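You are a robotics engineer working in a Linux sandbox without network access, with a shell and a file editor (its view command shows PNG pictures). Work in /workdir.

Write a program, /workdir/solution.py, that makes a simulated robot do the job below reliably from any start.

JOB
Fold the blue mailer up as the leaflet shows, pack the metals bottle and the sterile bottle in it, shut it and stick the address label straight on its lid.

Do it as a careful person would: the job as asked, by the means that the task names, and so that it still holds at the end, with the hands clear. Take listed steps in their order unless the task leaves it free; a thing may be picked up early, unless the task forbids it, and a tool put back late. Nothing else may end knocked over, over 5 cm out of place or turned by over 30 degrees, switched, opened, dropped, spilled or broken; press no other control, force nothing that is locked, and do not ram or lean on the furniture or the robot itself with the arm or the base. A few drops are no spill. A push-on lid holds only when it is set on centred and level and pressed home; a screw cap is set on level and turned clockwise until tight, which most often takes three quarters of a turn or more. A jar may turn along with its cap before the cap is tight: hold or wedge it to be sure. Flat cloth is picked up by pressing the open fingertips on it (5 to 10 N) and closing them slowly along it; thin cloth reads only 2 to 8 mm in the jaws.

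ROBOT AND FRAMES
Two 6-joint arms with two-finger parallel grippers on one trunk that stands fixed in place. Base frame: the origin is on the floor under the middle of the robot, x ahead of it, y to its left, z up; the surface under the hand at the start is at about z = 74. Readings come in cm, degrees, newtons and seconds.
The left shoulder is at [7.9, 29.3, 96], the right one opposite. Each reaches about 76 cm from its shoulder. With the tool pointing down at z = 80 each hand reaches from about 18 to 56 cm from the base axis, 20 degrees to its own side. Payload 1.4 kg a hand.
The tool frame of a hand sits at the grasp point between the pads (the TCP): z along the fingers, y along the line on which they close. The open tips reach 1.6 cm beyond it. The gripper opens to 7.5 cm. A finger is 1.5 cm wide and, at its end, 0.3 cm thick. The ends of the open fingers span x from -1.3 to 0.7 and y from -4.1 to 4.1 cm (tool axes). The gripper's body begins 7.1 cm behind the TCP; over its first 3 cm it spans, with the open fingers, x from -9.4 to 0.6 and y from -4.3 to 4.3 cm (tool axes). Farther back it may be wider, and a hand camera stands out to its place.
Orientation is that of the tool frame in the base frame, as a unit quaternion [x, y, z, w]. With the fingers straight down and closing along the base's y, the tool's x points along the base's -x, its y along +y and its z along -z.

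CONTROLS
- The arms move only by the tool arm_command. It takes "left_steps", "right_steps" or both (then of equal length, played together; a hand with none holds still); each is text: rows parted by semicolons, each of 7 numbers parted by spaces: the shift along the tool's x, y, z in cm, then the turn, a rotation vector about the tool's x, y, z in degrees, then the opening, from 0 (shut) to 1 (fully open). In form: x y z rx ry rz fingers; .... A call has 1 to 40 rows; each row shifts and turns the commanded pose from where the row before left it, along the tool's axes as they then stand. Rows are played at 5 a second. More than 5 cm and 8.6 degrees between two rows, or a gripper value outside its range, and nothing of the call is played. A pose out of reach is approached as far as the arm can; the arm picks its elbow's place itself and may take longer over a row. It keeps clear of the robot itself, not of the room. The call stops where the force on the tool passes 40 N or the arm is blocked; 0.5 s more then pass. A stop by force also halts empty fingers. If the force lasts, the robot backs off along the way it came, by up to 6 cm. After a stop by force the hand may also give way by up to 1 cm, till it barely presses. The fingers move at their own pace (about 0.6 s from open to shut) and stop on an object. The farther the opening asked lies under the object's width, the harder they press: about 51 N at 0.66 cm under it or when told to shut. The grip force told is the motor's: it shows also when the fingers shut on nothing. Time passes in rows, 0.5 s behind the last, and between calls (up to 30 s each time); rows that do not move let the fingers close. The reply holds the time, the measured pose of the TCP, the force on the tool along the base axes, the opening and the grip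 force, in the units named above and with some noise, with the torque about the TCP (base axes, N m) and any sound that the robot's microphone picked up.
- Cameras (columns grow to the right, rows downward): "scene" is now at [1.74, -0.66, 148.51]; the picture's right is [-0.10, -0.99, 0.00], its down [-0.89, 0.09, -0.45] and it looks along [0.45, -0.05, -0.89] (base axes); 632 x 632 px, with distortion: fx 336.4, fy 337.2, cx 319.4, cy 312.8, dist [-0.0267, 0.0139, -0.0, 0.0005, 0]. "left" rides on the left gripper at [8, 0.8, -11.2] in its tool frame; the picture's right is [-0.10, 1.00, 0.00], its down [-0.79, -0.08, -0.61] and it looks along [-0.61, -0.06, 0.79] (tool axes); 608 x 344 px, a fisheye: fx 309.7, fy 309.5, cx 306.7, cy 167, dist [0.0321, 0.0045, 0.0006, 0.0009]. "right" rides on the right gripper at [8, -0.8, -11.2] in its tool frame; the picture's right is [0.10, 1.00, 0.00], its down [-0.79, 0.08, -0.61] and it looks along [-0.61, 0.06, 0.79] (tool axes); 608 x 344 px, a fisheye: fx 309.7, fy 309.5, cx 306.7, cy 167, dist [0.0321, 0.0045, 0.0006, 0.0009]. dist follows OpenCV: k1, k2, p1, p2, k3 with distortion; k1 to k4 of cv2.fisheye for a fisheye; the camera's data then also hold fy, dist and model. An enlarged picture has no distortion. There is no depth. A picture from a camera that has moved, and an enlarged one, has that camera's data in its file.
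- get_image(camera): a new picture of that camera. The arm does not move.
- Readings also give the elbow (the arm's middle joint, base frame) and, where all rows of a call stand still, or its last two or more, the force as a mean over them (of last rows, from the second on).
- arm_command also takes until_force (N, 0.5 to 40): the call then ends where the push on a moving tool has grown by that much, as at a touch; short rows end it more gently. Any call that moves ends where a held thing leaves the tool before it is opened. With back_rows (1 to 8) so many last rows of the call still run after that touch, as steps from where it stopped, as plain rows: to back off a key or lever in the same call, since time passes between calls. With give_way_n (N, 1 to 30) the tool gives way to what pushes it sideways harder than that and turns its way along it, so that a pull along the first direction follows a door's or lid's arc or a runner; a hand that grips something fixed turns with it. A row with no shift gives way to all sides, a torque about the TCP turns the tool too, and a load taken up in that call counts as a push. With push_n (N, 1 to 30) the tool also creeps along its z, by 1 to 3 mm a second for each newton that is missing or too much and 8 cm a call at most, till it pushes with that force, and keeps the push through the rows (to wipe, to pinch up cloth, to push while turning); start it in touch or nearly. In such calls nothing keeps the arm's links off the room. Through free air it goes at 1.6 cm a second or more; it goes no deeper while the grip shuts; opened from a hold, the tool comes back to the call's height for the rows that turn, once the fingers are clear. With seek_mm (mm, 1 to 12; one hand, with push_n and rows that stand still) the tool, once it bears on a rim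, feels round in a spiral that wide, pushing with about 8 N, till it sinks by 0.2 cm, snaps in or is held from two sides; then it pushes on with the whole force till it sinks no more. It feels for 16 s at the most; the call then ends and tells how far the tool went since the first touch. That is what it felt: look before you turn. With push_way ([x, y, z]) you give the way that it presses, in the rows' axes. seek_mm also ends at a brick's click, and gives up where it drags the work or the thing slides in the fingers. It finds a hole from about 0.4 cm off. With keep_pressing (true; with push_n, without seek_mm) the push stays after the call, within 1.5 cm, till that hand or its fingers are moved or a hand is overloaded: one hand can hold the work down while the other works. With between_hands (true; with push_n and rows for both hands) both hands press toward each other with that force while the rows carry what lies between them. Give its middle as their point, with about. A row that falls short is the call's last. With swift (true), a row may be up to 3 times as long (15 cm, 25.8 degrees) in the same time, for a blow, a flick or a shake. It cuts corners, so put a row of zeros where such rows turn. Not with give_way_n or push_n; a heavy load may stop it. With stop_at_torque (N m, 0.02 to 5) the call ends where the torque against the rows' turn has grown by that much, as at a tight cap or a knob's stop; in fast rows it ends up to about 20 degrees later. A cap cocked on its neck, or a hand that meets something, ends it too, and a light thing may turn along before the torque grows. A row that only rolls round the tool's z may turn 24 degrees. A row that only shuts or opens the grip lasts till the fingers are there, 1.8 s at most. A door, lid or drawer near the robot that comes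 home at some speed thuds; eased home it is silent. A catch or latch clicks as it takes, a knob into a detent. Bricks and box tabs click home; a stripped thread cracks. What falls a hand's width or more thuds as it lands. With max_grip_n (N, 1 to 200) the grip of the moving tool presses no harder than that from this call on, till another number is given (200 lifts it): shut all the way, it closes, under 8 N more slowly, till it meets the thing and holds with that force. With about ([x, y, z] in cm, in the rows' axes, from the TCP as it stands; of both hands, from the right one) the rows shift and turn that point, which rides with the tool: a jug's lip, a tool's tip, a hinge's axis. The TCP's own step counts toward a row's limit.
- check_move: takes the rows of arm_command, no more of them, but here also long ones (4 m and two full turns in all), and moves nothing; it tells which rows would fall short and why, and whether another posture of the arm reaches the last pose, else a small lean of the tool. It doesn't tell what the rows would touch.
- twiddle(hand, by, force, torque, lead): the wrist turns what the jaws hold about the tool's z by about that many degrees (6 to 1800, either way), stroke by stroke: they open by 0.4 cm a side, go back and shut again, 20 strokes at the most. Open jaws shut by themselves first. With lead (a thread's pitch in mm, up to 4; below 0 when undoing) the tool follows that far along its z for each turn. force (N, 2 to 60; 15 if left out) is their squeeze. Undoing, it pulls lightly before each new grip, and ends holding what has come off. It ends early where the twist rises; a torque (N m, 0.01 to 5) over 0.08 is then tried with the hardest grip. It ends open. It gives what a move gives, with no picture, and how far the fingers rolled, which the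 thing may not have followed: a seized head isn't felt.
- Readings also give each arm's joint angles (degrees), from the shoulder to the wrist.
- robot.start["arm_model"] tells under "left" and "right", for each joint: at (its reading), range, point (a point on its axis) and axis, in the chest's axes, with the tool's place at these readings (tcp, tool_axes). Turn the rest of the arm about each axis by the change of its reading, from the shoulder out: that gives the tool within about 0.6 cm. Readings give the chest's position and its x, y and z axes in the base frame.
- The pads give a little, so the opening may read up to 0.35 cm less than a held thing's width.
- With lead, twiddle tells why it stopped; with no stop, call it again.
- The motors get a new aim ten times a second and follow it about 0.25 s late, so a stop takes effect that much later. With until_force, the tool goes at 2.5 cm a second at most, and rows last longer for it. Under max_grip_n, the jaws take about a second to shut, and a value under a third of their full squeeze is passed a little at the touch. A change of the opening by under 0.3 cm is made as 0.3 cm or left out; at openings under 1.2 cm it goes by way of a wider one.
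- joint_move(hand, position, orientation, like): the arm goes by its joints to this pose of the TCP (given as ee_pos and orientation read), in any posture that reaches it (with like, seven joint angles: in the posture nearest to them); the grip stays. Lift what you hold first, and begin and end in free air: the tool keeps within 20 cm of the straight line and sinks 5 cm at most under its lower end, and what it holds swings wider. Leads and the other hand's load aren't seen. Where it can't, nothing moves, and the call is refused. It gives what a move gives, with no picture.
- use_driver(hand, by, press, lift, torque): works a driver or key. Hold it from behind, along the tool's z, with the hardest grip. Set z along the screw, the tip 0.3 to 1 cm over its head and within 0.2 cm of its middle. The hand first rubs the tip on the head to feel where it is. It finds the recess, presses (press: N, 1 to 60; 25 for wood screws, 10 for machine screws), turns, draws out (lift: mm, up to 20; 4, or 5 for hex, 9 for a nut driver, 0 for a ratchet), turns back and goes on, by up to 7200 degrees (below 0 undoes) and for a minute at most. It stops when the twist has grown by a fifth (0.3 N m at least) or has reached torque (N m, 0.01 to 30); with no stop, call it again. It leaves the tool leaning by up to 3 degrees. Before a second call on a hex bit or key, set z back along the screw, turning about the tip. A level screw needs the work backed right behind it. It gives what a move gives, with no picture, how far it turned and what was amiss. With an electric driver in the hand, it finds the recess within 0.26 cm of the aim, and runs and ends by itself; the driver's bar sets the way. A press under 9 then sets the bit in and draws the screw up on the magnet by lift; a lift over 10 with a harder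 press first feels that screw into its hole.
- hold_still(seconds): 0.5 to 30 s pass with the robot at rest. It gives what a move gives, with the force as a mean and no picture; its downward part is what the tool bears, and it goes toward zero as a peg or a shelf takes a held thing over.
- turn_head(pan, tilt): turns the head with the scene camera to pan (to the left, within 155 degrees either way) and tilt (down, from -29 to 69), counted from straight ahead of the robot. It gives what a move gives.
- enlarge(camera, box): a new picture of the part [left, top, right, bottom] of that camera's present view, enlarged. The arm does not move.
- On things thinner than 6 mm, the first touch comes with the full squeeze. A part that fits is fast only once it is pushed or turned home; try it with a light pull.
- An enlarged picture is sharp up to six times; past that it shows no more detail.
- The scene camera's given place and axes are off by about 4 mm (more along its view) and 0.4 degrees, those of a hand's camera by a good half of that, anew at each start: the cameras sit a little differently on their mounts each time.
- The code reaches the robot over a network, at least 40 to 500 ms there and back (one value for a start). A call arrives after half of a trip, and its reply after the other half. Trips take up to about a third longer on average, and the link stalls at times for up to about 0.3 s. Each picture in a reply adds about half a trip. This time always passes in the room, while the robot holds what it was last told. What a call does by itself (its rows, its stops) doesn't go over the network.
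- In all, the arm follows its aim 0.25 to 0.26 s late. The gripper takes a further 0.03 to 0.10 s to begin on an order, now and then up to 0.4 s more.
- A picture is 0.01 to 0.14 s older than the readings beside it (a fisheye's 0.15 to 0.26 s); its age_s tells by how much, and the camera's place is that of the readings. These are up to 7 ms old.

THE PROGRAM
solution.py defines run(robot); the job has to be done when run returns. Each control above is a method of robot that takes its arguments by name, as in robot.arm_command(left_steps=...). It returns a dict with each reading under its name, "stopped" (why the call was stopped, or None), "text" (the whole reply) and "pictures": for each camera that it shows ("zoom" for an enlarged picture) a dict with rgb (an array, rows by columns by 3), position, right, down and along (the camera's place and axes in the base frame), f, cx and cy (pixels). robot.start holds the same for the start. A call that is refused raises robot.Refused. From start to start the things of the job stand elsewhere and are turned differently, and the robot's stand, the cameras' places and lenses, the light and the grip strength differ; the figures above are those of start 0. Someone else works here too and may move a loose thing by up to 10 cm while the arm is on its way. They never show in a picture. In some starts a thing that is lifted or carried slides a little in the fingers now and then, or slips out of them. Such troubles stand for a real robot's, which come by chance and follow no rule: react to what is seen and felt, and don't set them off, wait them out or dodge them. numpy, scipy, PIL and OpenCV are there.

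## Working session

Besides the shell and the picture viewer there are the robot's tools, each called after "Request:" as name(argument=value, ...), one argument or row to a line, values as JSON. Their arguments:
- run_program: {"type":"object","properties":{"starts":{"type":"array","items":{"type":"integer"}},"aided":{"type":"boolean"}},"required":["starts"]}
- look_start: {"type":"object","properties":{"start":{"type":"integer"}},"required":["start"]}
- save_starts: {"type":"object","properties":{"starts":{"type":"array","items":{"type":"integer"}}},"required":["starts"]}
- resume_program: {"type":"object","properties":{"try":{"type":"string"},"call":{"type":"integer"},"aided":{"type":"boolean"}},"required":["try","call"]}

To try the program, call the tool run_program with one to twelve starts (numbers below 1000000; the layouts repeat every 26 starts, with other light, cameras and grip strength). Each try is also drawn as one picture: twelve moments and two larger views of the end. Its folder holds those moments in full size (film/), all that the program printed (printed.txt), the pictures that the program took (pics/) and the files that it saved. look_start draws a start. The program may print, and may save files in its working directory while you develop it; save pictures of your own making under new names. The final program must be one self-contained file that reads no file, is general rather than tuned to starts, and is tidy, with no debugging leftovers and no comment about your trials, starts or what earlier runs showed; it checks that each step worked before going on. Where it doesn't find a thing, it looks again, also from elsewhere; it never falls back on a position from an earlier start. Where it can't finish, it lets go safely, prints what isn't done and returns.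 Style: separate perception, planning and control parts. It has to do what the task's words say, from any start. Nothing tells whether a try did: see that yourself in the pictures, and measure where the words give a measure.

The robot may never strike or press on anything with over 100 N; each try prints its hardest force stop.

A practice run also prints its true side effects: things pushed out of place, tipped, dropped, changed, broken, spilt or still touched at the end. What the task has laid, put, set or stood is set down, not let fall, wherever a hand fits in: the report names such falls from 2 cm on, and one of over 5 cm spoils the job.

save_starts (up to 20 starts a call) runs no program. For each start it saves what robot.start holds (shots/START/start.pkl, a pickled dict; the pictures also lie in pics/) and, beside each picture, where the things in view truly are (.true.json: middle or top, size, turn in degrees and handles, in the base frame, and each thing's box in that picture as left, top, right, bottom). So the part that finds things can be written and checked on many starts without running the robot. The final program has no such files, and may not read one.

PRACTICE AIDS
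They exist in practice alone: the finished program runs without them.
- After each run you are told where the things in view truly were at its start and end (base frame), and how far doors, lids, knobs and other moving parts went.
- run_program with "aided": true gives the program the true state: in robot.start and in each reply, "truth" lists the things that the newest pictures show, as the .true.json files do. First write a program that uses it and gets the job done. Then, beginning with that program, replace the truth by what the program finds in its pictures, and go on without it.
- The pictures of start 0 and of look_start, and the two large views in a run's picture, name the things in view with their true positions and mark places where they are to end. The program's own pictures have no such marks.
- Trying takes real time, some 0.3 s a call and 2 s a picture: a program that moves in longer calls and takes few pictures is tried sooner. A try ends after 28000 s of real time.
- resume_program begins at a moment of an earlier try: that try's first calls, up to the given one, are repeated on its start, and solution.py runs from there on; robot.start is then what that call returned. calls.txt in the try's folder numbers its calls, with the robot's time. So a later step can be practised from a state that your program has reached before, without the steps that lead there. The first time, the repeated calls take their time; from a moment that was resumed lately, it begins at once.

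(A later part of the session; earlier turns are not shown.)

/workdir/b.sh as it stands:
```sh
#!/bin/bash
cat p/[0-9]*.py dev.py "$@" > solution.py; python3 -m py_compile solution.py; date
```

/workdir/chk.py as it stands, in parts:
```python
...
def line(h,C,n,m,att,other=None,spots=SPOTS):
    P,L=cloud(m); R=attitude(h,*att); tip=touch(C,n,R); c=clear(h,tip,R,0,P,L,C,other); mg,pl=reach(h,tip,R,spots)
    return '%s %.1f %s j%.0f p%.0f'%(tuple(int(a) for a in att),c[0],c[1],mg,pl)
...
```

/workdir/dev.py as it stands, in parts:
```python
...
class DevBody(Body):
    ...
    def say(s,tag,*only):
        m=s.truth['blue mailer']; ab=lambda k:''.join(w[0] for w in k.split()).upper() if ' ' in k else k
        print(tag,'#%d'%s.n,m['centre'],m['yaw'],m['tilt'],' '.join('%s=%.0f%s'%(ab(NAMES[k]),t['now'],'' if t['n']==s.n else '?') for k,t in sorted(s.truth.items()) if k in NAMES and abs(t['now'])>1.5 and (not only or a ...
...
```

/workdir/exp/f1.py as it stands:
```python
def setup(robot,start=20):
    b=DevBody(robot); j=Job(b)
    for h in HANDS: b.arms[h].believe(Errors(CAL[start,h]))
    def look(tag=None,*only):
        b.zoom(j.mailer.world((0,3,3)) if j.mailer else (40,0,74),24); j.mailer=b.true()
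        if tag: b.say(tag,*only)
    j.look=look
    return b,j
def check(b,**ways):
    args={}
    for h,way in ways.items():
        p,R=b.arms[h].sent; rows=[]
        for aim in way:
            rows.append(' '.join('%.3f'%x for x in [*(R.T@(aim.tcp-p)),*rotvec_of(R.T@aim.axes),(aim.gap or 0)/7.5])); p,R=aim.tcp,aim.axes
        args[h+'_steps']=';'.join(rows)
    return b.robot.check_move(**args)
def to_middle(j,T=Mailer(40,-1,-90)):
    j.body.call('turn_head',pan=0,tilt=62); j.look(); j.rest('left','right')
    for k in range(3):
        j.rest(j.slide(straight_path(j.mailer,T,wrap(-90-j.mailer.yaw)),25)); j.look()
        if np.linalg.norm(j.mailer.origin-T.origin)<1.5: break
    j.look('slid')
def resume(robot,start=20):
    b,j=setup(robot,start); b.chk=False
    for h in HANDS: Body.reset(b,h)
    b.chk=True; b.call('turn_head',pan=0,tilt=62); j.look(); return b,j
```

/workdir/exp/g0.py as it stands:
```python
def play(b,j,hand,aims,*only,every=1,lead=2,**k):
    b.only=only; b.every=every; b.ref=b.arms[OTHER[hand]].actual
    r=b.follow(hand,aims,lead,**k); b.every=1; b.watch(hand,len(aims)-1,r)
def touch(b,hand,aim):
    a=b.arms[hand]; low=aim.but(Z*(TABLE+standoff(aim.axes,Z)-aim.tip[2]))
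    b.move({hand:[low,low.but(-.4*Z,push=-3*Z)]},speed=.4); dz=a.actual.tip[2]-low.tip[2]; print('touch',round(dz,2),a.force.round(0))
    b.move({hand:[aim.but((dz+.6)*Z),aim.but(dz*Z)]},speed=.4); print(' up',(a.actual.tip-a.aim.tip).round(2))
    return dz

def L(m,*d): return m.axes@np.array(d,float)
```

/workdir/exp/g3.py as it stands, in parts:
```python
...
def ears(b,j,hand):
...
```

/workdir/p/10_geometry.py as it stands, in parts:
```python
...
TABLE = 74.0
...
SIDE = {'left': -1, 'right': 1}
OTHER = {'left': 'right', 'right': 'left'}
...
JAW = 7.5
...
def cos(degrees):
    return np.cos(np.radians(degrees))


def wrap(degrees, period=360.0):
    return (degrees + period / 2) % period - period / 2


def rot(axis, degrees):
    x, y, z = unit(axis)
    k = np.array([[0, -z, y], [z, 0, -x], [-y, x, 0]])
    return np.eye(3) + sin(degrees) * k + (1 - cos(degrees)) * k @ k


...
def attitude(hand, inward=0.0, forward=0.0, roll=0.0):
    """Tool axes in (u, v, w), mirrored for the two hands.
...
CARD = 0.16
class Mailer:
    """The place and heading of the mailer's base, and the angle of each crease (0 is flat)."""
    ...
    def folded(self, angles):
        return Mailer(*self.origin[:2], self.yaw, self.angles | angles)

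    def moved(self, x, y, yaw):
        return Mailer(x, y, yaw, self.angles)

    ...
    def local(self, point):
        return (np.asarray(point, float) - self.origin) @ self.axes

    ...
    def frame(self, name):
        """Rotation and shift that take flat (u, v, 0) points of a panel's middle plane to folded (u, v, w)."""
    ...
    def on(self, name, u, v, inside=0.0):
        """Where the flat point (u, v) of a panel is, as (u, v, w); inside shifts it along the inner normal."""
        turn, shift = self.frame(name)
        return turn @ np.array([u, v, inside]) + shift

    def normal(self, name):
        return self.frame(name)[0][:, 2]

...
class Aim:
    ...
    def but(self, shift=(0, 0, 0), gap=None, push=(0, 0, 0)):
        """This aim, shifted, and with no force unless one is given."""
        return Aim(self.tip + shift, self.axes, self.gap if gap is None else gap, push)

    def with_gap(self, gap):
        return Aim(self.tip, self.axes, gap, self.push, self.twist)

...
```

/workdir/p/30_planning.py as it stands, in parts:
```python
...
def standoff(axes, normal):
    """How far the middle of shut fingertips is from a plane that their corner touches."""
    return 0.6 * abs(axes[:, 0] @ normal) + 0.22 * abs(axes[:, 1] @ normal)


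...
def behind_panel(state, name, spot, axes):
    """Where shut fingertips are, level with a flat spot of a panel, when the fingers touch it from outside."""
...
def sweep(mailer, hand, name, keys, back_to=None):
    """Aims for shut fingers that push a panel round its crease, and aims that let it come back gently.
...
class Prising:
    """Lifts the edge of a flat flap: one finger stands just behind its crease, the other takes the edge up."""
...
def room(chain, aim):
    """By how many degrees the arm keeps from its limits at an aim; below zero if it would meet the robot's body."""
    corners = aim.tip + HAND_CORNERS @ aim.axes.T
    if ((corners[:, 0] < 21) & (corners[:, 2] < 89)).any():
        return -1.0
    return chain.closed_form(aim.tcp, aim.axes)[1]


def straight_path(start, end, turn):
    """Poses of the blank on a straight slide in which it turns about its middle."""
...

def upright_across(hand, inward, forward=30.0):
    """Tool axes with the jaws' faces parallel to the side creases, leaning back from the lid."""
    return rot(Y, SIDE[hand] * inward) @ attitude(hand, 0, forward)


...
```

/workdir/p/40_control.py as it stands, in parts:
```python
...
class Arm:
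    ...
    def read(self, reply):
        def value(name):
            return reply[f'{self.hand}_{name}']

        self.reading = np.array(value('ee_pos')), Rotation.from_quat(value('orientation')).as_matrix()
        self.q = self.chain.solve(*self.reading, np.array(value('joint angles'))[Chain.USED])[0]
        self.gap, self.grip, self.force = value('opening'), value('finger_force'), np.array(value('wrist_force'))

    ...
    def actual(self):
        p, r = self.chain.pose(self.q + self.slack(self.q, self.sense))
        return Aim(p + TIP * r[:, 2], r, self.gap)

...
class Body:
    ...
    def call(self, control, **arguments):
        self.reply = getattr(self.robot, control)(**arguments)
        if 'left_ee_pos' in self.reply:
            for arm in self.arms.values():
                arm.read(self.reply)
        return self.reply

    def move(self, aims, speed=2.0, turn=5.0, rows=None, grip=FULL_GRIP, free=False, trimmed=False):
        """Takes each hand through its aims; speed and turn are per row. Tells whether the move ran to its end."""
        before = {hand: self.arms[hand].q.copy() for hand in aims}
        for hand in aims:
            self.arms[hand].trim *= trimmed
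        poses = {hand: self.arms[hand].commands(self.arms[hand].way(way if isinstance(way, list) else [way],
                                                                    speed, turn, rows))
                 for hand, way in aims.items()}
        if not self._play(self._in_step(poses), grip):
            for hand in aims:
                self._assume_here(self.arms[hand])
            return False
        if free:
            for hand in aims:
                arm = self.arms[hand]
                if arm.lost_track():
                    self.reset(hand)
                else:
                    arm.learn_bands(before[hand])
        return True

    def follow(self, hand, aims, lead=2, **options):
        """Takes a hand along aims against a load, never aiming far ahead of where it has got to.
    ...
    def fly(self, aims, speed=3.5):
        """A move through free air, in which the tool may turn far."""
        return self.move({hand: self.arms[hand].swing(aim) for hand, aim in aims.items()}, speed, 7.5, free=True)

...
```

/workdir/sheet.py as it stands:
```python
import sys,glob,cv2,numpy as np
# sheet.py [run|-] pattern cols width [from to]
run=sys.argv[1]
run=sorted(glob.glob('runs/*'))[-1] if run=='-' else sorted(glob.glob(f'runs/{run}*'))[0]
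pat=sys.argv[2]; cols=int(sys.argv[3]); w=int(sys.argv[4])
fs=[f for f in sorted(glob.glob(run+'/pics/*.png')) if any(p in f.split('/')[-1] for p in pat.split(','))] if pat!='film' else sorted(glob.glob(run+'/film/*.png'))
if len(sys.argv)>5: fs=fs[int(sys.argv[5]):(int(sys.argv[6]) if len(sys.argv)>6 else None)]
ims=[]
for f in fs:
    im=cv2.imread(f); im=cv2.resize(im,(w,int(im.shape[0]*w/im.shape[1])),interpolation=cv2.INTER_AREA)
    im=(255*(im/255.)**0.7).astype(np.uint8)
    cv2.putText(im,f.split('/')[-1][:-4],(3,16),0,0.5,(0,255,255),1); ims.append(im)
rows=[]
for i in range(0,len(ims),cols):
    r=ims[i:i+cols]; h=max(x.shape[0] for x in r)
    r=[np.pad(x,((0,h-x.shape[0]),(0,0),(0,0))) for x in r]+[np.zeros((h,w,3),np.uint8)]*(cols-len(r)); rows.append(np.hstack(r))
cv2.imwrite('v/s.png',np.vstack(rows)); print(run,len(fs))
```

Request:
resume_program(
  try="053_start20",
  call=312,
  aided=true,
)

```text
start 20: the program ran to its end; ended at 653 s after 26 calls; force stops 0; side effects: none; picture: runs/060_start20/film.png
truly, at the start (base frame, cm): blue mailer middle [37.1, 5.7, 74.1], turned -92.0 degrees; metals bottle middle [34.9, 36.2, 75.7], turned 122.0 degrees; blue mailer inside top [37.5, 5.6, 74.2], turned -92.0 degrees; sterile bottle middle [55.1, 32.0, 75.7], turned -4.0 degrees; address label middle [40.3, -43.4, 81.5], turned -75.0 degrees; blue mailer left inner wall middle [37.8, 23.2, 74.1], turned to 0.0 degrees (shut 90.0, open 0.0); blue mailer left wall top middle [37.7, 20.5, 74.1], turned to 0.0 degrees (shut 90.0, open 0.0); blue mailer right front ear middle [29.1, -5.7, 74.1], turned to -0.0 degrees (shut 90.0, open 0.0); blue mailer left front ear middle [29.9, 17.6, 74.1], turned to -0.0 degrees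 (shut 90.0, open 0.0); blue mailer left outer wall middle [37.6, 17.8, 74.1], turned to 0.0 degrees (shut 90.0, open 0.0); blue mailer right outer wall middle [36.7, -6.4, 74.1], turned to 0.0 degrees (shut 90.0, open 0.0); blue mailer right wall top middle [36.6, -9.2, 74.1], turned to 0.0 degrees (shut 90.0, open 0.0); blue mailer right inner wall middle [36.5, -11.8, 74.1], turned to 0.0 degrees (shut 90.0, open 0.0); blue mailer left back ear middle [45.2, 17.0, 74.1], turned to 0.0 degrees (shut 90.0, open 0.0); blue mailer front wall middle [29.4, 5.9, 74.1], turned to 0.0 degrees (shut 90.0, open 0.0); blue mailer right back ear middle [44.3, -6.2, 74.1], turned to 0.0 degrees (shut 90.0, open 0.0)
truly, at the end (base frame, cm): blue mailer middle [42.2, 0.5, 74.1], turned -108.0 degrees; metals bottle middle [34.9, 36.2, 75.7], turned 122.0 degrees; blue mailer inside top [42.6, 0.4, 74.2], turned -108.0 degrees; sterile bottle middle [55.1, 32.0, 75.7], turned -4.0 degrees; address label middle [40.3, -43.4, 81.5], turned -75.0 degrees; blue mailer left lid wing middle [51.3, 8.7, 84.5], turned to -11.9 degrees (shut 90.0, open 0.0); blue mailer left inner wall middle [47.6, 17.2, 74.1], turned to 0.9 degrees (shut 90.0, open 0.0); blue mailer right lid wing middle [44.0, -11.1, 84.5], turned to 13.4 degrees (shut 90.0, open 0.0); blue mailer left front ear middle [39.3, 13.3, 76.4], turned to -32.1 degrees (shut 90.0, open 0.0); blue mailer left wall top middle [46.7, 14.6, 74.1], turned to -0.4 degrees (shut 90.0, open 0.0); blue mailer right wall top middle [39.3, -8.4, 79.1], turned to 96.5 degrees (shut 90.0, open 0.0); blue mailer left outer wall middle [45.9, 12.0, 74.1], turned to 0.2 degrees (shut 90.0, open 0.0); blue mailer right front ear middle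 [36.3, -7.4, 76.5], turned to 89.4 degrees (shut 90.0, open 0.0); blue mailer left back ear middle [51.6, 9.5, 76.4], turned to -21.1 degrees (shut 90.0, open 0.0); blue mailer right outer wall middle [39.2, -8.6, 76.6], turned to 89.5 degrees (shut 90.0, open 0.0); blue mailer right inner wall middle [39.4, -8.2, 76.6], turned to 83.2 degrees (shut 90.0, open 0.0)
truly, parts that move: blue mailer left inner wall turns from 90 (shut) to 0 (open) degrees: 0 at the start, 0 to 1 on the way, 0.9 at the end; blue mailer left wall top turns from 90 (shut) to 0 (open) degrees: 0 at the start, -0.9 to 0 on the way, -0.4 at the end; blue mailer right front ear turns from 90 (shut) to 0 (open) degrees: -0 at the start, -0 to 89.5 on the way, 89.4 at the end; blue mailer left front ear turns from 90 (shut) to 0 (open) degrees: -0 at the start, -32.2 to -0 on the way, -32.1 at the end; blue mailer left outer wall turns from 90 (shut) to 0 (open) degrees: 0 at the start, 0 to 0.2 on the way, 0.2 at the end; blue mailer right outer wall turns from 90 (shut) to 0 (open) degrees: 0 at the start, 0 to 89.8 on the way, 89.5 at the end; blue mailer right wall top turns from 90 (shut) to 0 (open) degrees: 0 at the start, 0 to 97.1 on the way, 96.5 at the end; blue mailer right inner wall turns from 90 (shut) to 0 (open) degrees: 0 at the start, 0 to 109.7 on the way, 83.2 at the end
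H A[ 8.7 -0.1  3.9] F[ 6.  1. 11.] B[-16.9  -1.2   0.2] F[ 1.  0. 19.] #6 [39.2, 1.6, 74.1] -96.0 0 RI=68 RO=89 RT=68
unpin A[ 8.7 -0.1  3.9] F[ 3. -1. 10.] B[-16.8  -1.1  12.4] F[ 0.  0. -2.] #8 [39.3, 1.7, 74.1] -96.0 0 RI=64 RO=88 RT=76
P A[ 8.6 -0.1  3.9] F[ 2.  0. 10.] B[ 6.9 -1.2  3. ] F[0. 0. 2.] #11 [39.5, 1.7, 74.1] -97.0 0 RI=66 RO=87 RT=78
ease A[ 8.9 -0.1  4.1] F[-3.  1. -3.] B[ 7.  -1.2  3. ] F[ 0. -1.  2.] #12 [39.4, 1.7, 74.1] -97.0 0 RI=79 RO=87 RT=66
P A[ 8.9 -0.2  4.1] F[-0. -0. -3.] B[ 7.6 -1.1  2.5] F[-0.  0.  3.] #13 [39.5, 1.6, 74.1] -97.0 0 RI=92 RO=88 RT=64
P A[ 8.9 -0.1  4.1] F[-1. -0. -3.] B[ 8.5 -1.2  2.1] F[-3. -3.  3.] #14 [39.4, 1.5, 74.1] -97.0 0 RI=106 RO=90 RT=69
home A[ 8.7 -0.4  4. ] F[ 6. -0.  1.] B[ 8.8 -0.2  2. ] F[-9. -3.  2.] #15 [42.2, 0.6, 74.2] -108.0 0 RI=110 RO=90 RT=70
H5 A[ 8.7 -0.4  3.8] F[ 5. -4. 10.] B[ 8.9 -0.1  2. ] F[-8. -1.  1.] #16 [42.4, 0.5, 74.1] -109.0 0 RI=107 RO=90 RT=73
H12 A[ 8.6 -0.4  4. ] F[ 2.  0. 14.] B[ 8.9 -0.1  1.9] F[-9. -2.  2.] #17 [42.4, 0.5, 74.1] -109.0 0 RI=101 RO=90 RT=79
SOUND 18 heard: click, click
H20 A[ 8.6 -0.6  4.1] F[ 2.  0. 23.] B[ 8.9 -0.1  1.9] F[-9. -2.  2.] #18 [42.4, 0.4, 74.1] -109.0 0 RI=91 RO=90 RT=90
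H28 A[ 8.6 -0.8  3.9] F[ 3. -1. 29.] B[ 8.9 -0.1  1.9] F[-9. -2.  3.] #19 [42.4, 0.4, 74.1] -109.0 0 RI=83 RO=89 RT=97
H6 A[ 8.9 -0.3  3.6] F[-2. -3.  3.] B[ 9.  -0.1  2.2] F[ 3.  4. -2.] #21 [42.4, 0.4, 74.1] -109.0 0 RI=83 RO=90 RT=97
Poff A[ 8.9 -0.3  3.7] F[-2. -2.  3.] B[ 5.1 -0.6  2.9] F[ 3.  4. -2.] #22 [42.2, 0.5, 74.1] -108.0 0 RI=83 RO=90 RT=97
end #26 [42.2, 0.5, 74.1] -108.0 0 back=87? front=87? LBE=-21 LFE=-32 LW=-12 RBE=89? RFE=89 RI=83 RW=13 RO=90 RT=96
```

```bash
cd /workdir && cat chk.py t11.py t12.py; ls runs/051_start20/film; python3 sheet.py 060 zoom 3 520
```

```text
exec(open('p/10_geometry.py').read())
import pickle
np.set_printoptions(precision=1,suppress=True,linewidth=170)
ST=pickle.load(open('shots/20/start.pkl','rb')); CH={h:Chain(ST,h) for h in HANDS}
def grid(poly,step=.55):
    p=np.array(poly,'f'); lo,hi=p.min(0),p.max(0); G=[(u,v) for u in np.arange(lo[0]+.2,hi[0],step*1.5) for v in np.arange(lo[1]+.2,hi[1],step*1.5) if cv2.pointPolygonTest(p,(float(u),float(v)),False)>0]
    for a,b in zip(p,np.roll(p,-1,0)):
        k=int(np.linalg.norm(b-a)/.35)+1; G+=[a+(b-a)*i/k for i in range(k)]
    return np.array(G)
GR={k:grid(v[3]) for k,v in PANELS.items()}
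POLY={k:np.array(v[3],'f') for k,v in PANELS.items()}
FR={}; AT=(40,0)
def cloud(m):
    P=[];L=[]; FR.update({k:m.frame(k) for k in PANELS})
    for k in PANELS:
        t,s=m.frame(k); P.append(GR[k]@t[:,:2].T+s); L+=[k]*len(GR[k])
    return np.vstack(P),np.array(L)
def seg(P,a,b,r):
    a=np.array(a,float);b=np.array(b,float); t=np.clip((P-a)@(b-a)/((b-a)@(b-a)),0,1); return np.linalg.norm(P-a-t[:,None]*(b-a),axis=1)-r
def sdf(P,tip,R,g,h):
    Q=(P-tip)@R; x,y,d=Q[:,0],np.abs(Q[:,1]),-Q[:,2]; t=np.maximum(.22+.177*d,.75+.387*(d-3))
    f=np.max([x-.6,(-.6-.93*d-x)*.73,-9.4-x,g/2-y,(y-g/2-t)*.95,-d,d-8.7],0)
    b=np.max([x-.6,-9.4-x,y-4.5,8.7-d,d-12],0)
    s=SIDE[h]; m=Mailer(*AT,-90); Rw=m.axes@R; q=CH[h].closed_form(m.world(tip)-1.6*Rw[:,2],Rw)[0]; _,_,pt,ax=CH[h].links(q)
    w=tip+R@[-4.4,0,-16.6]; a5=ax[4]@m.axes; j4=m.local(pt[3]); el=m.local(pt[2]); a5=a5*np.sign(np.cross(a5,w-j4)@np.cross(Z,(w-m.local(pt[0]))*[1,1,0]))
    arm=np.min([seg(P,w,w+5.5*a5,3.4),seg(P,w,j4,3.6),seg(P,j4,el,4)],0)
    return np.array([f,b,seg(Q,(-4.4,0,-14),(-4.4,0,-19),3.6),np.minimum(np.linalg.norm(Q-[8,-.8*s,-12.8],axis=1)-2.1,seg(Q,(-1,0,-16),(8,-.8*s,-12.8),.8)),arm])
PIECE=['finger','body','motor','cam','arm']
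def hpts(g,h):
    P=[(x,s*(g/2+t),-d) for d in (0,1.5,3,5,7,8.7) for x in np.linspace(.6,max(-9.4,-.6-.93*d),2+int(d/2)) for s in(-1,1) for t in (0,max(.22+.177*d,.75+.387*(d-3)))]
    P+=[(x,y,-d) for d in(8.7,12) for x in(-9.4,-6,-3,.6) for y in(-4.5,0,4.5)]
    P+=[(-4.4+3.6*cos(a),3.6*sin(a),-d) for a in range(0,360,45) for d in(14,17,20)]
    P+=[np.array([8,-.8*SIDE[h],-12.8])+2.1*np.array(v) for v in list(np.eye(3))+list(-np.eye(3))+[np.array(v)/3**.5 for v in itertools.product((-1,1),repeat=3)]]
    return np.array(P,float)
SPOTS=[(37.5,-2),(43,-2),(37.5,8),(43,8)]
def reach(h,tip,R,spots=SPOTS):
    mg=99; pl=99
    for x,y in spots:
        m=Mailer(x,y,-90); Rw=m.axes@R; t=m.world(tip); q,s=CH[h].closed_form(t-1.6*Rw[:,2],Rw); mg=min(mg,s)
        if x<40:
            P=hpts(0,h)@Rw.T+t; pl=min(pl,np.max([P[:,0]-17,np.abs(P[:,2]-88)-2.5],0).min())
    return mg,pl
def clear(h,tip,R,g,P,L,C=None,other=None):
    S=sdf(P,tip,R,g,h); need=1.2 if C is None else np.minimum(1.2,.12*np.linalg.norm(P-C,axis=1)+1e-3)
    sc=S/need
    if C is not None: sc[:,np.linalg.norm(P-C,axis=1)<1.2]=9
    i,j=np.unravel_index(sc.argmin(),sc.shape); res=[(sc[i,j],PIECE[i]+'/'+L[j])]
    H=hpts(g,h); Hw=H@R.T+tip; far=H[:,2]<-1; res.append(((Hw[far,2]/np.minimum(1.5,-.15*H[far,2])).min(),'table'))
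    for sg in ((0,) if g==0 else (-1,1)):
        A=tip+R@[0,sg*(g/2+.1),-.05]; B=np.array([[x,sg*(g/2+.1),-8.7] for x in(0,-4,-8.5)])@R.T+tip
        for k,(t,s) in FR.items():
            a=(A-s)@t; b=(B-s)@t
            for e in b[b[:,2]*a[2]<0]:
                x=a+(e-a)*a[2]/(a[2]-e[2]); d=cv2.pointPolygonTest(POLY[k],(float(x[0]),float(x[1])),True)
                if d>0: res.append((-d,'cross/'+k))
    if other: res.append((sdf(Hw,*other).min()/2,'other'))
    return min(res)
def touch(C,n,R): return C-n*(.6*abs(n@R[:,0])+.22*abs(n@R[:,1])+.08)
def search(h,C,n,m,other=None,top=4,spots=SPOTS,near=None):
    P,L=cloud(m); k=np.linalg.norm(P-C,axis=1)<22; P,L=P[k],L[k]; out=[]
    for i in range(0,81,10):
      for f in range(-50,61,10):
        for r in range(-120,151,15):
            R=attitude(h,i,f,r); tip=touch(C,n,R)
            if CH[h].closed_form(Mailer(43,8*SIDE[h]*(h=='right')-2*(h=='left'),-90).world(tip-1.6*R[:,2]),rot(Z,-90)@R)[1]<4: continue
            c=clear(h,tip,R,0,P,L,C,other)
            if c[0]<-.5: continue
            mg,pl=reach(h,tip,R,spots); out.append((min(c[0],mg/8,pl/1.5,1.3)-(0 if near is None else .004*np.linalg.norm(rotvec_of(R.T@attitude(h,*near)))),(i,f,r),c,mg,pl))
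    out.sort(key=lambda o:-o[0]); return out[:top]
def line(h,C,n,m,att,other=None,spots=SPOTS):
    P,L=cloud(m); R=attitude(h,*att); tip=touch(C,n,R); c=clear(h,tip,R,0,P,L,C,other); mg,pl=reach(h,tip,R,spots)
    return '%s %.1f %s j%.0f p%.0f'%(tuple(int(a) for a in att),c[0],c[1],mg,pl)
ATT=[(i,f,r) for i in range(-10,81,10) for f in range(-40,61,10) for r in range(-120,151,15)]
_R={h:np.array([attitude(h,*a) for a in ATT]) for h in HANDS}
def scores(h,C,n,m,other=None,spots=SPOTS,g=0,tipf=None,skip=()):
    P,L=cloud(m); k=(np.linalg.norm(P-C,axis=1)<22)&~np.isin(L,skip); P,L=P[k],L[k]; S=np.full(len(ATT),-9.)
    for j,R in enumerate(_R[h]):
        tip=touch(C,n,R) if tipf is None else tipf(R)
        if CH[h].closed_form(Mailer(43,8*(h=='right')-2*(h=='left'),-90).world(tip-1.6*R[:,2]),rot(Z,-90)@R)[1]<3: continue
        c=clear(h,tip,R,g,P,L,C,other)
        if c[0]<0: S[j]=c[0]-.1; continue
        mg,pl=reach(h,tip,R,spots); S[j]=min(c[0],mg/8,pl/1.5,1.3)
    return S
def dp(h,states,other=None,spots=SPOTS,w=.012,show=True):
    S=[scores(h,C,n,m,other,spots) for C,n,m in states]; R=_R[h].reshape(-1,9)
    D=np.degrees(np.arccos(np.clip((R@R.T-1)/2,-1,1))).astype('f'); D=w*D+(D/45)**4
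    cost=[3*np.maximum(0,1.1-s)**1.5 for s in S]; acc=cost[0]; back=[]
    for c in cost[1:]:
        T=acc[:,None]+D; back.append(T.argmin(0)); acc=T.min(0)+c
    j=acc.argmin(); path=[j]
    for b in back[::-1]: j=b[j]; path.append(j)
    path=path[::-1]
    return [line(h,*st,ATT[j],other,spots) for st,j in zip(states,path)]
exec(open('chk.py').read())
base={'front':92,'back':88,'lid':-3,'left front ear':-30,'right front ear':-30,'left back ear':-25,'right back ear':-25,'right wing':14,'left wing':-9}
h='right'
for name,v,done in (('right back ear',7.2,{}),('right front ear',-7.2,{'right back ear':78})):
    st=[]
    A=(-35,0,35,70,105,140)
    for a in A:
        m=Mailer(40,0,-90,base|done|{name:a}); st.append((m.on(name,13,v),m.normal(name),m))
    print(name)
    for a,l in zip(A,dp(h,st)): print(a,l)
exec(open('p/10_geometry.py').read()+open('p/30_planning.py').read())
import pickle
np.set_printoptions(precision=1,suppress=True,linewidth=170)
ST=pickle.load(open('shots/20/start.pkl','rb')); CH={h:Chain(ST,h) for h in HANDS}
exec(open('exp/g3.py').read().split('def ears')[0])
print(CH['left'].limits)
m=Mailer(39.7,1.7,-97,{'back':88,'front':90})
for h in HANDS:
  for e in EARS:
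    W,B=sweep(m,h,h+' '+e,EARS[e]); s=SIDE[h]
    for a in [rest_aim(m,h),W[0].but(m.axes@[s*7,0,10]),W[0].but(m.axes@[s*4,0,2])]+W[::6]: print(h,e,a.tip,*CH[h].closed_form(a.tcp,a.axes))
00_478s.png
01_478s.png
02_483s.png
03_483s.png
04_483s.png
05_509s.png
06_509s.png
07_536s.png
08_536s.png
09_536s.png
10_554s.png
11_554s.png
runs/060_start20 4
```

View /workdir/v/s.png

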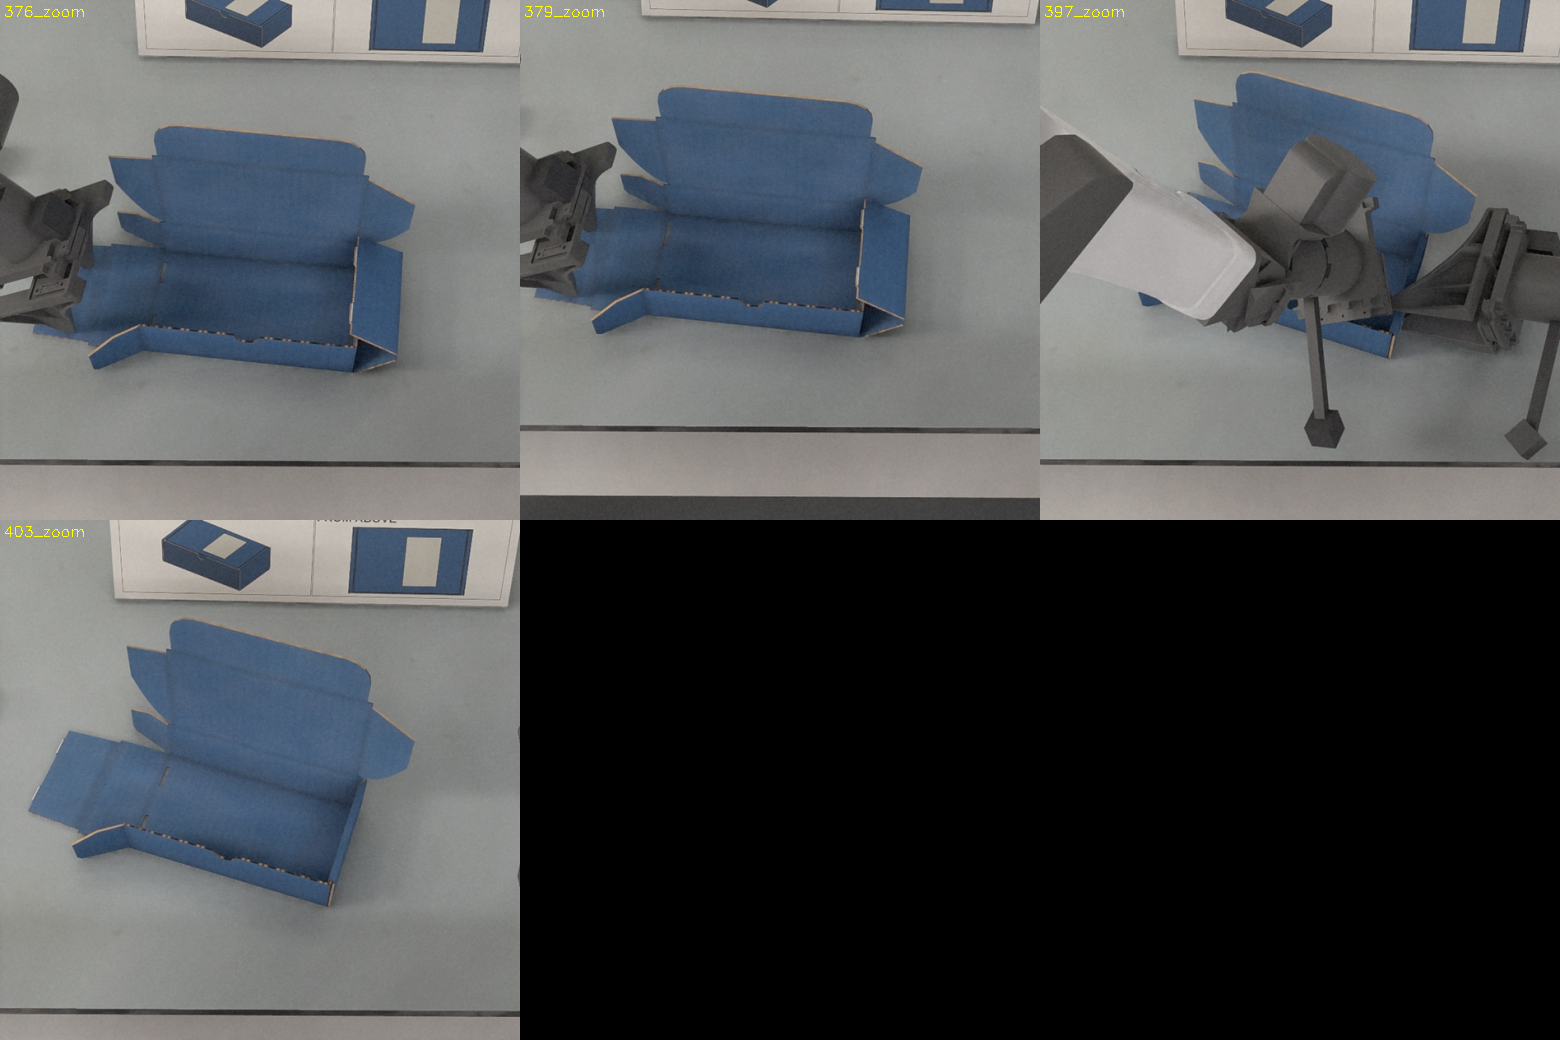

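```bash
cd /workdir && python3 - <<'E'
s=open('p/30_planning.py').read()
i=s.index('def upright_across')
s=s[:i]+'''def across(hand, inward, forward=28.0):
    """Tool axes with the jaws' faces parallel to the side creases, leaning back from the lid."""
    return rot(Y, SIDE[hand] * inward) @ attitude(hand, 0, forward)


def base_pin(mailer, hand):
    """Two fingertips standing on the base between the raised walls."""
    axes = across(hand, 0)
    return mailer.aim((SIDE[hand] * 3.5, -0.8, CARD + standoff(axes, Z)), axes, 6.0)


def by_finger(mailer, place, axes, gap, toward, push=(0, 0, 0)):
    """An aim that puts one of the two fingertips, the one that lies farther along toward, at a place."""
    spread = axes[:, 1] * np.sign(axes[:, 1] @ toward)
    return mailer.aim(place - spread * gap / 2, axes, gap, push)


class SideWall:
    """Rolls one side wall over its ears.

    The hand of that side curls the wall up and keeps it upright, with one finger behind it and one on top. The
    other hand pinches the inner wall home, and then the finger on top presses the tabs into their slots.
    """

    LEAN, GAP, PINCH_LEAN = 68.0, 3.6, 20.0

    def __init__(self, mailer, hand):
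        self.mailer, self.hand, self.side = mailer, hand, SIDE[hand]

    def curl(self):
        side, name, aims = self.side, self.hand + ' inner', []
        keys = np.array([(6, 0, 4.7, 50), (25, 6, 4.5, 50), (50, 22, 4.2, 52), (96, 52, 3.6, 58)])
        for total in np.arange(6, 97, 6):
            outer, reach, inward = [np.interp(total, keys[:, 0], column) for column in keys[:, 1:].T]
            top = max(0, total - outer - 15) * 0.35
            state = self.mailer.folded({self.hand + ' outer': outer, self.hand + ' top': top, name: total - outer - top})
            axes = across(self.hand, inward, 25)
            place = behind_panel(state, name, np.array([side * (15.06 + reach), 0.5]), axes)
            place[2] = max(place[2], standoff(axes, Z) + 0.35)
            aims.append(self.mailer.aim(place, axes, 0, total / 200 * state.normal(name)))
        return aims

    def hold(self, out, height, inward=0.0, down=0.0):
        """The lower fingertip is so far out from the upright wall, and the upper one at that height."""
        u = 9.75 + out - self.GAP * cos(self.LEAN)
        return by_finger(self.mailer, (self.side * u, 1.7, height), across(self.hand, self.LEAN, 22), self.GAP, Z,
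                         (-self.side * inward, 0, -down))

    def stand_up(self):
        return [self.hold(2.6, 7.6, 1), self.hold(1, 7.2, 2), self.hold(0, 6.4, 3.5, 1), self.hold(0, 5.3, 4, 4),
                self.hold(0, 5.1, 3, 7)]

    def pinch(self):
        """Aims for the other hand, whose inner finger leads the inner wall down."""
        axes = across(OTHER[self.hand], self.PINCH_LEAN)
        keys = [(6, 7, 4.8), (6, 4.9, 4.8), (6.3, 3.7, 4.8), (6.9, 2.8, 4.4), (7.9, 2.1, 3.2), (9, 1.9, 1.8)]
        return [by_finger(self.mailer, (self.side * u, -2.4, w), axes, gap, -Z) for u, w, gap in keys]


EAR_KEYS = {
    'back ear': [(-40, 12.9, 7.2, 50, 0, 0), (0, 12.9, 7.2, 50, 0, 0), (35, 13, 7.2, 50, 5, -15),
                 (70, 13, 7.2, 50, 20, -30), (105, 13, 7.2, 50, 40, -45), (146, 13, 7.2, 42, 50, -60)],
    'front ear': [(-50, 13, -7.4, 20, 25, 50), (0, 13, -7.4, 25, 30, 45), (35, 13, -7.4, 32, 32, 45),
                  (70, 13, -7.4, 40, 30, 35), (105, 13, -7.4, 45, 22, 40), (146, 13, -7.4, 50, 10, 55)],
}


def keys_in_reach(chain, mailer, hand, name, keys):
    """The keys of a sweep, each with the least change of lean that keeps the arm from its limits."""
    changes = sorted(itertools.product((0, -8, 8, -16), range(-10, 31, 5), (0, -15, 15)),
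                     key=lambda change: np.linalg.norm(np.multiply(change, (1, 1, 0.6))))
    fitted = []
    for angle, u, v, *lean in keys:
        place = mailer.folded({name: angle}).on(name, SIDE[hand] * u, v)
        change = max(changes, key=lambda c: min(10, room(chain, mailer.aim(place, attitude(hand, *np.add(lean, c))))))
        fitted.append((angle, u, v, *np.add(lean, change)))
    return fitted
'''
open('p/30_planning.py','w').write(s)

s=open('p/50_job.py').read()
s+='''
    def way(self, *direction):
        """A direction on the mailer, in the base frame."""
        return self.mailer.axes @ np.array(direction, float)

    def pin_base(self, hand, force=16):
        aim = base_pin(self.mailer, hand)
        self.body.fly({hand: aim.but(self.way(0, -3, 10))})
        self.body.move({hand: [aim.but(self.way(0, -0.5, 4)), aim.but(Z)]}, free=True)
        self.body.move({hand: [aim, aim.but(push=-force * Z)]}, speed=0.5)
        for _ in range(2):
            self.body.move({hand: self.body.arms[hand].actual.but(gap=aim.gap, push=-force * Z)}, rows=2)

    def unpin_base(self, hand):
        aim = self.body.arms[hand].aim
        self.body.move({hand: [aim.but(), aim.but(self.way(0, -0.5, 4)), aim.but(self.way(0, -3, 10))]})

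    def recentre(self, hand, goal):
        self.pin_base(hand, 7)
        aims = [base_pin(pose, hand) for pose in straight_path(self.mailer, goal, wrap(goal.yaw - self.mailer.yaw))]
        self.body.move({hand: [aim.but(push=-7 * Z) for aim in aims]}, speed=0.8, turn=3)
        self.mailer = self.mailer.moved(*goal.origin[:2], goal.yaw)

    def touch_off(self, hand, aim):
        """How much higher the fingertips are read than they are, felt on the table under an aim."""
        low = aim.but(Z * (TABLE + standoff(aim.axes, Z) - aim.tip[2]))
        self.body.move({hand: [low, low.but(-0.4 * Z, push=-3 * Z)]}, speed=0.4)
        excess = self.body.arms[hand].actual.tip[2] - low.tip[2]
        self.body.move({hand: [aim.but((excess + 0.6) * Z), aim.but(excess * Z)]}, speed=0.4)
        return excess

    def fold_ear(self, hand, ear):
        body, side, name = self.body, SIDE[hand], f'{hand} {ear}'
        keys = keys_in_reach(body.arms[hand].chain, self.mailer, hand, name, EAR_KEYS[ear])
        forth, back = sweep(self.mailer, hand, name, keys)
        outside = forth[0].but(self.way(side * 4, 0, 2))
        body.fly({hand: outside.but(self.way(side * 3, 0, 8))})
        body.move({hand: outside}, free=True)
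        body.follow(hand, forth, lead=3, speed=1.2)
        body.move({hand: back}, speed=1.5)
        body.move({hand: [back[-1].but(self.way(side * 3, 0, 2)), back[-1].but(self.way(side * 8, 0, 9))]})

    def prise(self, hand, flap, behind, press, grip, top, stop=0.5):
        body, plan = self.body, Prising(self.mailer, hand, flap, behind)
        arm, width, snug = body.arms[hand], plan.width - stop, plan.span - 0.9
        body.fly({hand: plan.aim(-1, 0.6, 8)})
        body.move({hand: plan.aim(-1, 0.6, 1)}, free=True)
        body.move({hand: [plan.aim(-1, 0.6), plan.aim(-1, 0.6, 0, 8, None, 0.4)]}, speed=0.3)
        body.move({hand: [plan.aim(-1, 0, 0, 8, snug, 0.4)] * 3
                   + [plan.aim(-1, 0, 0, force, snug, 3 / force) for force in np.linspace(8, press, 4)]}, rows=1, grip=grip)
        body.move({hand: [plan.aim(-1, -0.3, 0, press, width, 3 / press)] * 2
                   + [plan.aim(tilt, -0.3, 0, press, width, max(0, 0.1 - tilt / 20)) for tilt in range(1, top + 1, 3)]},
                  rows=1, grip=grip)
        rest = 0.45 * top
        body.move({hand: [plan.aim(tilt, -0.3, 0, press, width, 0) for tilt in np.arange(top - 2, rest, -3)]
                   + [plan.aim(rest, -0.3, 0, press / 2, width, 0)]}, rows=1, grip=grip)
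        width = min(JAW, arm.gap + 1.4)
        body.move({hand: plan.aim(rest, -0.3, 0, 0, width)}, rows=4)
        body.move({hand: [plan.aim(rest, -0.3, 2, 0, width), plan.aim(10, 0, 8, 0, width)]})

    def roll_side(self, hand):
        body, other, wall = self.body, OTHER[hand], SideWall(self.mailer, hand)
        curl = wall.curl()
        outside = curl[0].but(self.way(SIDE[hand] * 2, 0, 0))
        body.fly({hand: outside.but(8 * Z)})
        body.move({hand: outside.but(Z)}, free=True)
        excess = self.touch_off(hand, outside)
        body.follow(hand, [aim.but(excess * Z, push=aim.push) for aim in curl], lead=4, speed=1.2)
        body.move({hand: wall.stand_up()}, speed=0.6)
        self.note('held')
        self.unpin_base(other)
        pinch = wall.pinch()
        body.move({other: pinch[0].but(self.way(0, -1, 2))}, free=True)
        body.move({other: pinch[:4]}, speed=0.7)
        self.note('led')
        body.move({hand: wall.hold(0, 5.6, 2.5)}, rows=3)
        body.move({other: pinch[4:]}, speed=0.5, grip=7)
        body.move({other: pinch[-1].with_gap(0)}, rows=4, grip=7)
        self.note('home')
        clicks = 0
        for force in (12, 20, 26, 31):
            body.move({hand: wall.hold(0.1, 5.1, 1, force)}, rows=4)
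            clicks += body.heard('click')
            self.note(f'pressed {force}')
            if clicks >= 2:
                break
        body.move({hand: wall.hold(0.1, 5.1, 0, 6), other: pinch[-1].with_gap(3.6)}, rows=5)
        body.move({other: body.arms[other].aim.but(-9 * pinch[-1].axes[:, 2])})
        body.move({hand: [wall.hold(0.1, 5.2), wall.hold(1, 6.5), wall.hold(7, 10)]})
'''
open('p/50_job.py','w').write(s)
s=open('p/40_control.py').read()
s=s.replace('''    def move(self, aims,''','''    def heard(self, sound):
        """How often the sound was heard during the last call."""
        return sum(line.count(sound) for line in self.reply['text'].splitlines() if line.startswith('heard'))

    def move(self, aims,''')
open('p/40_control.py','w').write(s)
s=open('exp/f1.py').read()
s=s.replace("    j.look=look\n","""    j.look=look; j.on=()
    def note(t):
        m=j.mailer; b.say(t+''.join(' %s%s%.1f F%s'%(h[0].upper(),m.local(a.actual.tip).round(1),a.gap,(a.force@m.axes).round(0)) for h,a in b.arms.items()),*j.on)
    j.note=note
""")
open('exp/f1.py','w').write(s)
E
cat > exp/i1.py <<'E'
def run(robot):
    b,j=resume(robot); b.chk=False; b.every=99
    j.recentre('right',Mailer(39,0,-90)); j.look('centred'); j.mailer.angles|={'front':88,'back':88}
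    j.body.move({'right':b.arms['right'].actual.but(gap=6,push=-16*Z)},rows=3)
    for e in EAR_KEYS: j.fold_ear('left',e); j.look(e,'left','front','back'); j.mailer.angles|={'front':88,'back':88}
    j.prise('left','inner',1.2,26,16,34,.9); j.rest('left'); j.look('prised','left')
    j.on=('left in','left out','left top'); j.roll_side('left'); j.rest('left','right'); j.look('end')
E
./b.sh exp/f1.py exp/g0.py exp/i1.py; tail -1 runs/060_start20/calls.txt
```

```text
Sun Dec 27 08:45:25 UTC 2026
338 653.1 s enlarge
```

Request:
resume_program(
  try="060_start20",
  call=338,
  aided=true,
)

```text
start 20: the program ran to its end; ended at 831 s after 87 calls; force stops 1, the hardest at 40 N; side effects: none; picture: runs/061_start20/film.png
truly, at the start (base frame, cm): blue mailer middle [37.1, 5.7, 74.1], turned -92.0 degrees; metals bottle middle [34.9, 36.2, 75.7], turned 122.0 degrees; blue mailer inside top [37.5, 5.6, 74.2], turned -92.0 degrees; sterile bottle middle [55.1, 32.0, 75.7], turned -4.0 degrees; address label middle [40.3, -43.4, 81.5], turned -75.0 degrees; blue mailer left inner wall middle [37.8, 23.2, 74.1], turned to 0.0 degrees (shut 90.0, open 0.0); blue mailer left wall top middle [37.7, 20.5, 74.1], turned to 0.0 degrees (shut 90.0, open 0.0); blue mailer right front ear middle [29.1, -5.7, 74.1], turned to -0.0 degrees (shut 90.0, open 0.0); blue mailer left front ear middle [29.9, 17.6, 74.1], turned to -0.0 degrees (shut 90.0, open 0.0); blue mailer left outer wall middle [37.6, 17.8, 74.1], turned to 0.0 degrees (shut 90.0, open 0.0); blue mailer right outer wall middle [36.7, -6.4, 74.1], turned to 0.0 degrees (shut 90.0, open 0.0); blue mailer right wall top middle [36.6, -9.2, 74.1], turned to 0.0 degrees (shut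 90.0, open 0.0); blue mailer right inner wall middle [36.5, -11.8, 74.1], turned to 0.0 degrees (shut 90.0, open 0.0); blue mailer left back ear middle [45.2, 17.0, 74.1], turned to 0.0 degrees (shut 90.0, open 0.0); blue mailer front wall middle [29.4, 5.9, 74.1], turned to 0.0 degrees (shut 90.0, open 0.0); blue mailer right back ear middle [44.3, -6.2, 74.1], turned to 0.0 degrees (shut 90.0, open 0.0)
truly, at the end (base frame, cm): blue mailer middle [37.3, -7.1, 74.1], turned -112.0 degrees; metals bottle middle [34.9, 36.2, 75.7], turned 122.0 degrees; blue mailer inside top [37.7, -7.2, 74.2], turned -112.0 degrees; sterile bottle middle [55.1, 32.0, 75.7], turned -4.0 degrees; address label middle [40.3, -43.4, 81.5], turned -75.0 degrees; blue mailer right lid wing middle [38.4, -18.9, 84.5], turned to 13.6 degrees (shut 90.0, open 0.0); blue mailer left lid wing middle [47.2, 0.3, 84.4], turned to -13.2 degrees (shut 90.0, open 0.0); blue mailer right wall top middle [33.8, -15.8, 79.1], turned to 95.7 degrees (shut 90.0, open 0.0); blue mailer left inner wall middle [44.0, 9.1, 74.1], turned to 0.0 degrees (shut 90.0, open 0.0); blue mailer left front ear middle [36.9, 5.7, 76.4], turned to 4.1 degrees (shut 90.0, open 0.0); blue mailer right front ear middle [30.9, -14.6, 76.5], turned to 89.4 degrees (shut 90.0, open 0.0); blue mailer left wall top middle [42.9, 6.7, 74.1], turned to -0.0 degrees (shut 90.0, open 0.0); blue mailer right outer wall middle [33.7, -16.0, 76.6], turned to 89.5 degrees (shut 90.0, open 0.0); blue mailer right inner wall middle [33.9, -15.5, 76.6], turned to 83.5 degrees (shut 90.0, open 0.0); blue mailer left outer wall middle [41.9, 4.1, 74.1], turned to 0.0 degrees (shut 90.0, open 0.0); blue mailer right back ear middle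 [36.7, -16.9, 76.5], turned to 89.4 degrees (shut 90.0, open 0.0)
truly, parts that move: blue mailer left inner wall turns from 90 (shut) to 0 (open) degrees: 0 at the start, -0.2 to 1.8 on the way, 0 at the end; blue mailer left wall top turns from 90 (shut) to 0 (open) degrees: 0 at the start, -0.9 to 2.4 on the way, -0 at the end; blue mailer right front ear turns from 90 (shut) to 0 (open) degrees: -0 at the start, -0 to 89.5 on the way, 89.4 at the end; blue mailer left front ear turns from 90 (shut) to 0 (open) degrees: -0 at the start, -32.2 to 27.3 on the way, 4.1 at the end; blue mailer left outer wall turns from 90 (shut) to 0 (open) degrees: 0 at the start, -0.2 to 0.2 on the way, 0 at the end; blue mailer right outer wall turns from 90 (shut) to 0 (open) degrees: 0 at the start, 0 to 89.8 on the way, 89.5 at the end; blue mailer right wall top turns from 90 (shut) to 0 (open) degrees: 0 at the start, 0 to 97.1 on the way, 95.7 at the end; blue mailer right inner wall turns from 90 (shut) to 0 (open) degrees: 0 at the start, 0 to 109.7 on the way, 83.5 at the end
centred #12 [40.9, 0.4, 74.1] -101.0 0 back=87 front=87 LBE=-21? LFE=-32 LW=-12? RBE=89 RFE=89 RI=83 RW=13 RO=90 RT=96
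STOP 15 stopped in row 10 (left hand): the force on the tool passed its limit at 40 N (the readings are from after the stop); the commanded pose is now the me
back ear #29 [38.8, -3.2, 74.1] -83.0 0 back=91 front=88 LBE=3? LFE=-32 LW=-11 RBE=90 RFE=89
RESET 30 left [-0.5  1.2 -3.1  6.  -2.4  0.4]
front ear #47 [38.1, -7.0, 74.1] -108.0 0 back=90 front=88 LBE=3 LFE=4 LW=-11 RBE=90? RFE=89
RESET 57 left [ 25.9 -18.2  15.1 -21.5  16.   26.7]
prised #59 [37.4, -7.0, 74.1] -112.0 0 LBE=3 LFE=4 LW=-13
held L[-8.2  1.1  1.9]3.6 F[1. 1. 5.] R[-4.9  0.2  1.7]6.0 F[ 0. -1.  1.] #68 [37.3, -7.3, 74.1] -112.0 0 
RESET 70 right [-0.9  6.3 -0.1  6.1 -4.9  1.1]
led L[-8.2  1.3  1.9]3.6 F[-1. -0.  5.] R[-8.8 -2.5  3.5]4.4 F[4. 0. 1.] #72 [37.4, -7.3, 74.1] -112.0 0 
home L[-8.8  1.8  4.5]3.6 F[-1.  1. -2.] R[-9.9 -2.6  2.3]0.0 F[ 3. -1.  1.] #75 [37.3, -7.2, 74.1] -112.0 0 
pressed 12 L[-9.2  0.9  1.8]3.6 F[3. 0. 9.] R[-9.9 -2.6  2.3]0.0 F[ 4. -2.  0.] #76 [37.2, -7.1, 74.1] -112.0 0 
pressed 20 L[-9.3  1.1  1.6]3.5 F[ 2.  0. 15.] R[-9.9 -2.6  2.3]0.0 F[ 3. -1.  1.] #77 [37.2, -7.1, 74.1] -112.0 0 
pressed 26 L[-9.2  1.   1.5]3.5 F[ 1.  4. 19.] R[-9.9 -2.6  2.3]0.0 F[3. 0. 1.] #78 [37.2, -7.1, 74.1] -112.0 0 
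pressed 31 L[-9.2  1.2  1.5]3.5 F[ 3.  6. 22.] R[-9.9 -2.7  2.3]0.0 F[2. 1. 1.] #79 [37.2, -7.1, 74.1] -112.0 0 
RESET 84 left [ 1.1 -1.5  0.7  1.6  5.1 -4.5]
RESET 85 right [-14.6  -2.7   0.5   5.6  -7.3 -18.6]
end #87 [37.3, -7.1, 74.1] -112.0 0 back=87? front=87? LBE=3? LFE=4 LW=-13 RBE=89 RFE=89 RI=84 RW=14 RO=90 RT=96
```

```bash
cd /workdir && python3 sheet.py 061 zoom 3 480 1 7; cp v/s.png v/b.png; python3 sheet.py 061 film 3 480 0 6
```

```text
runs/061_start20 6
runs/061_start20 6
```

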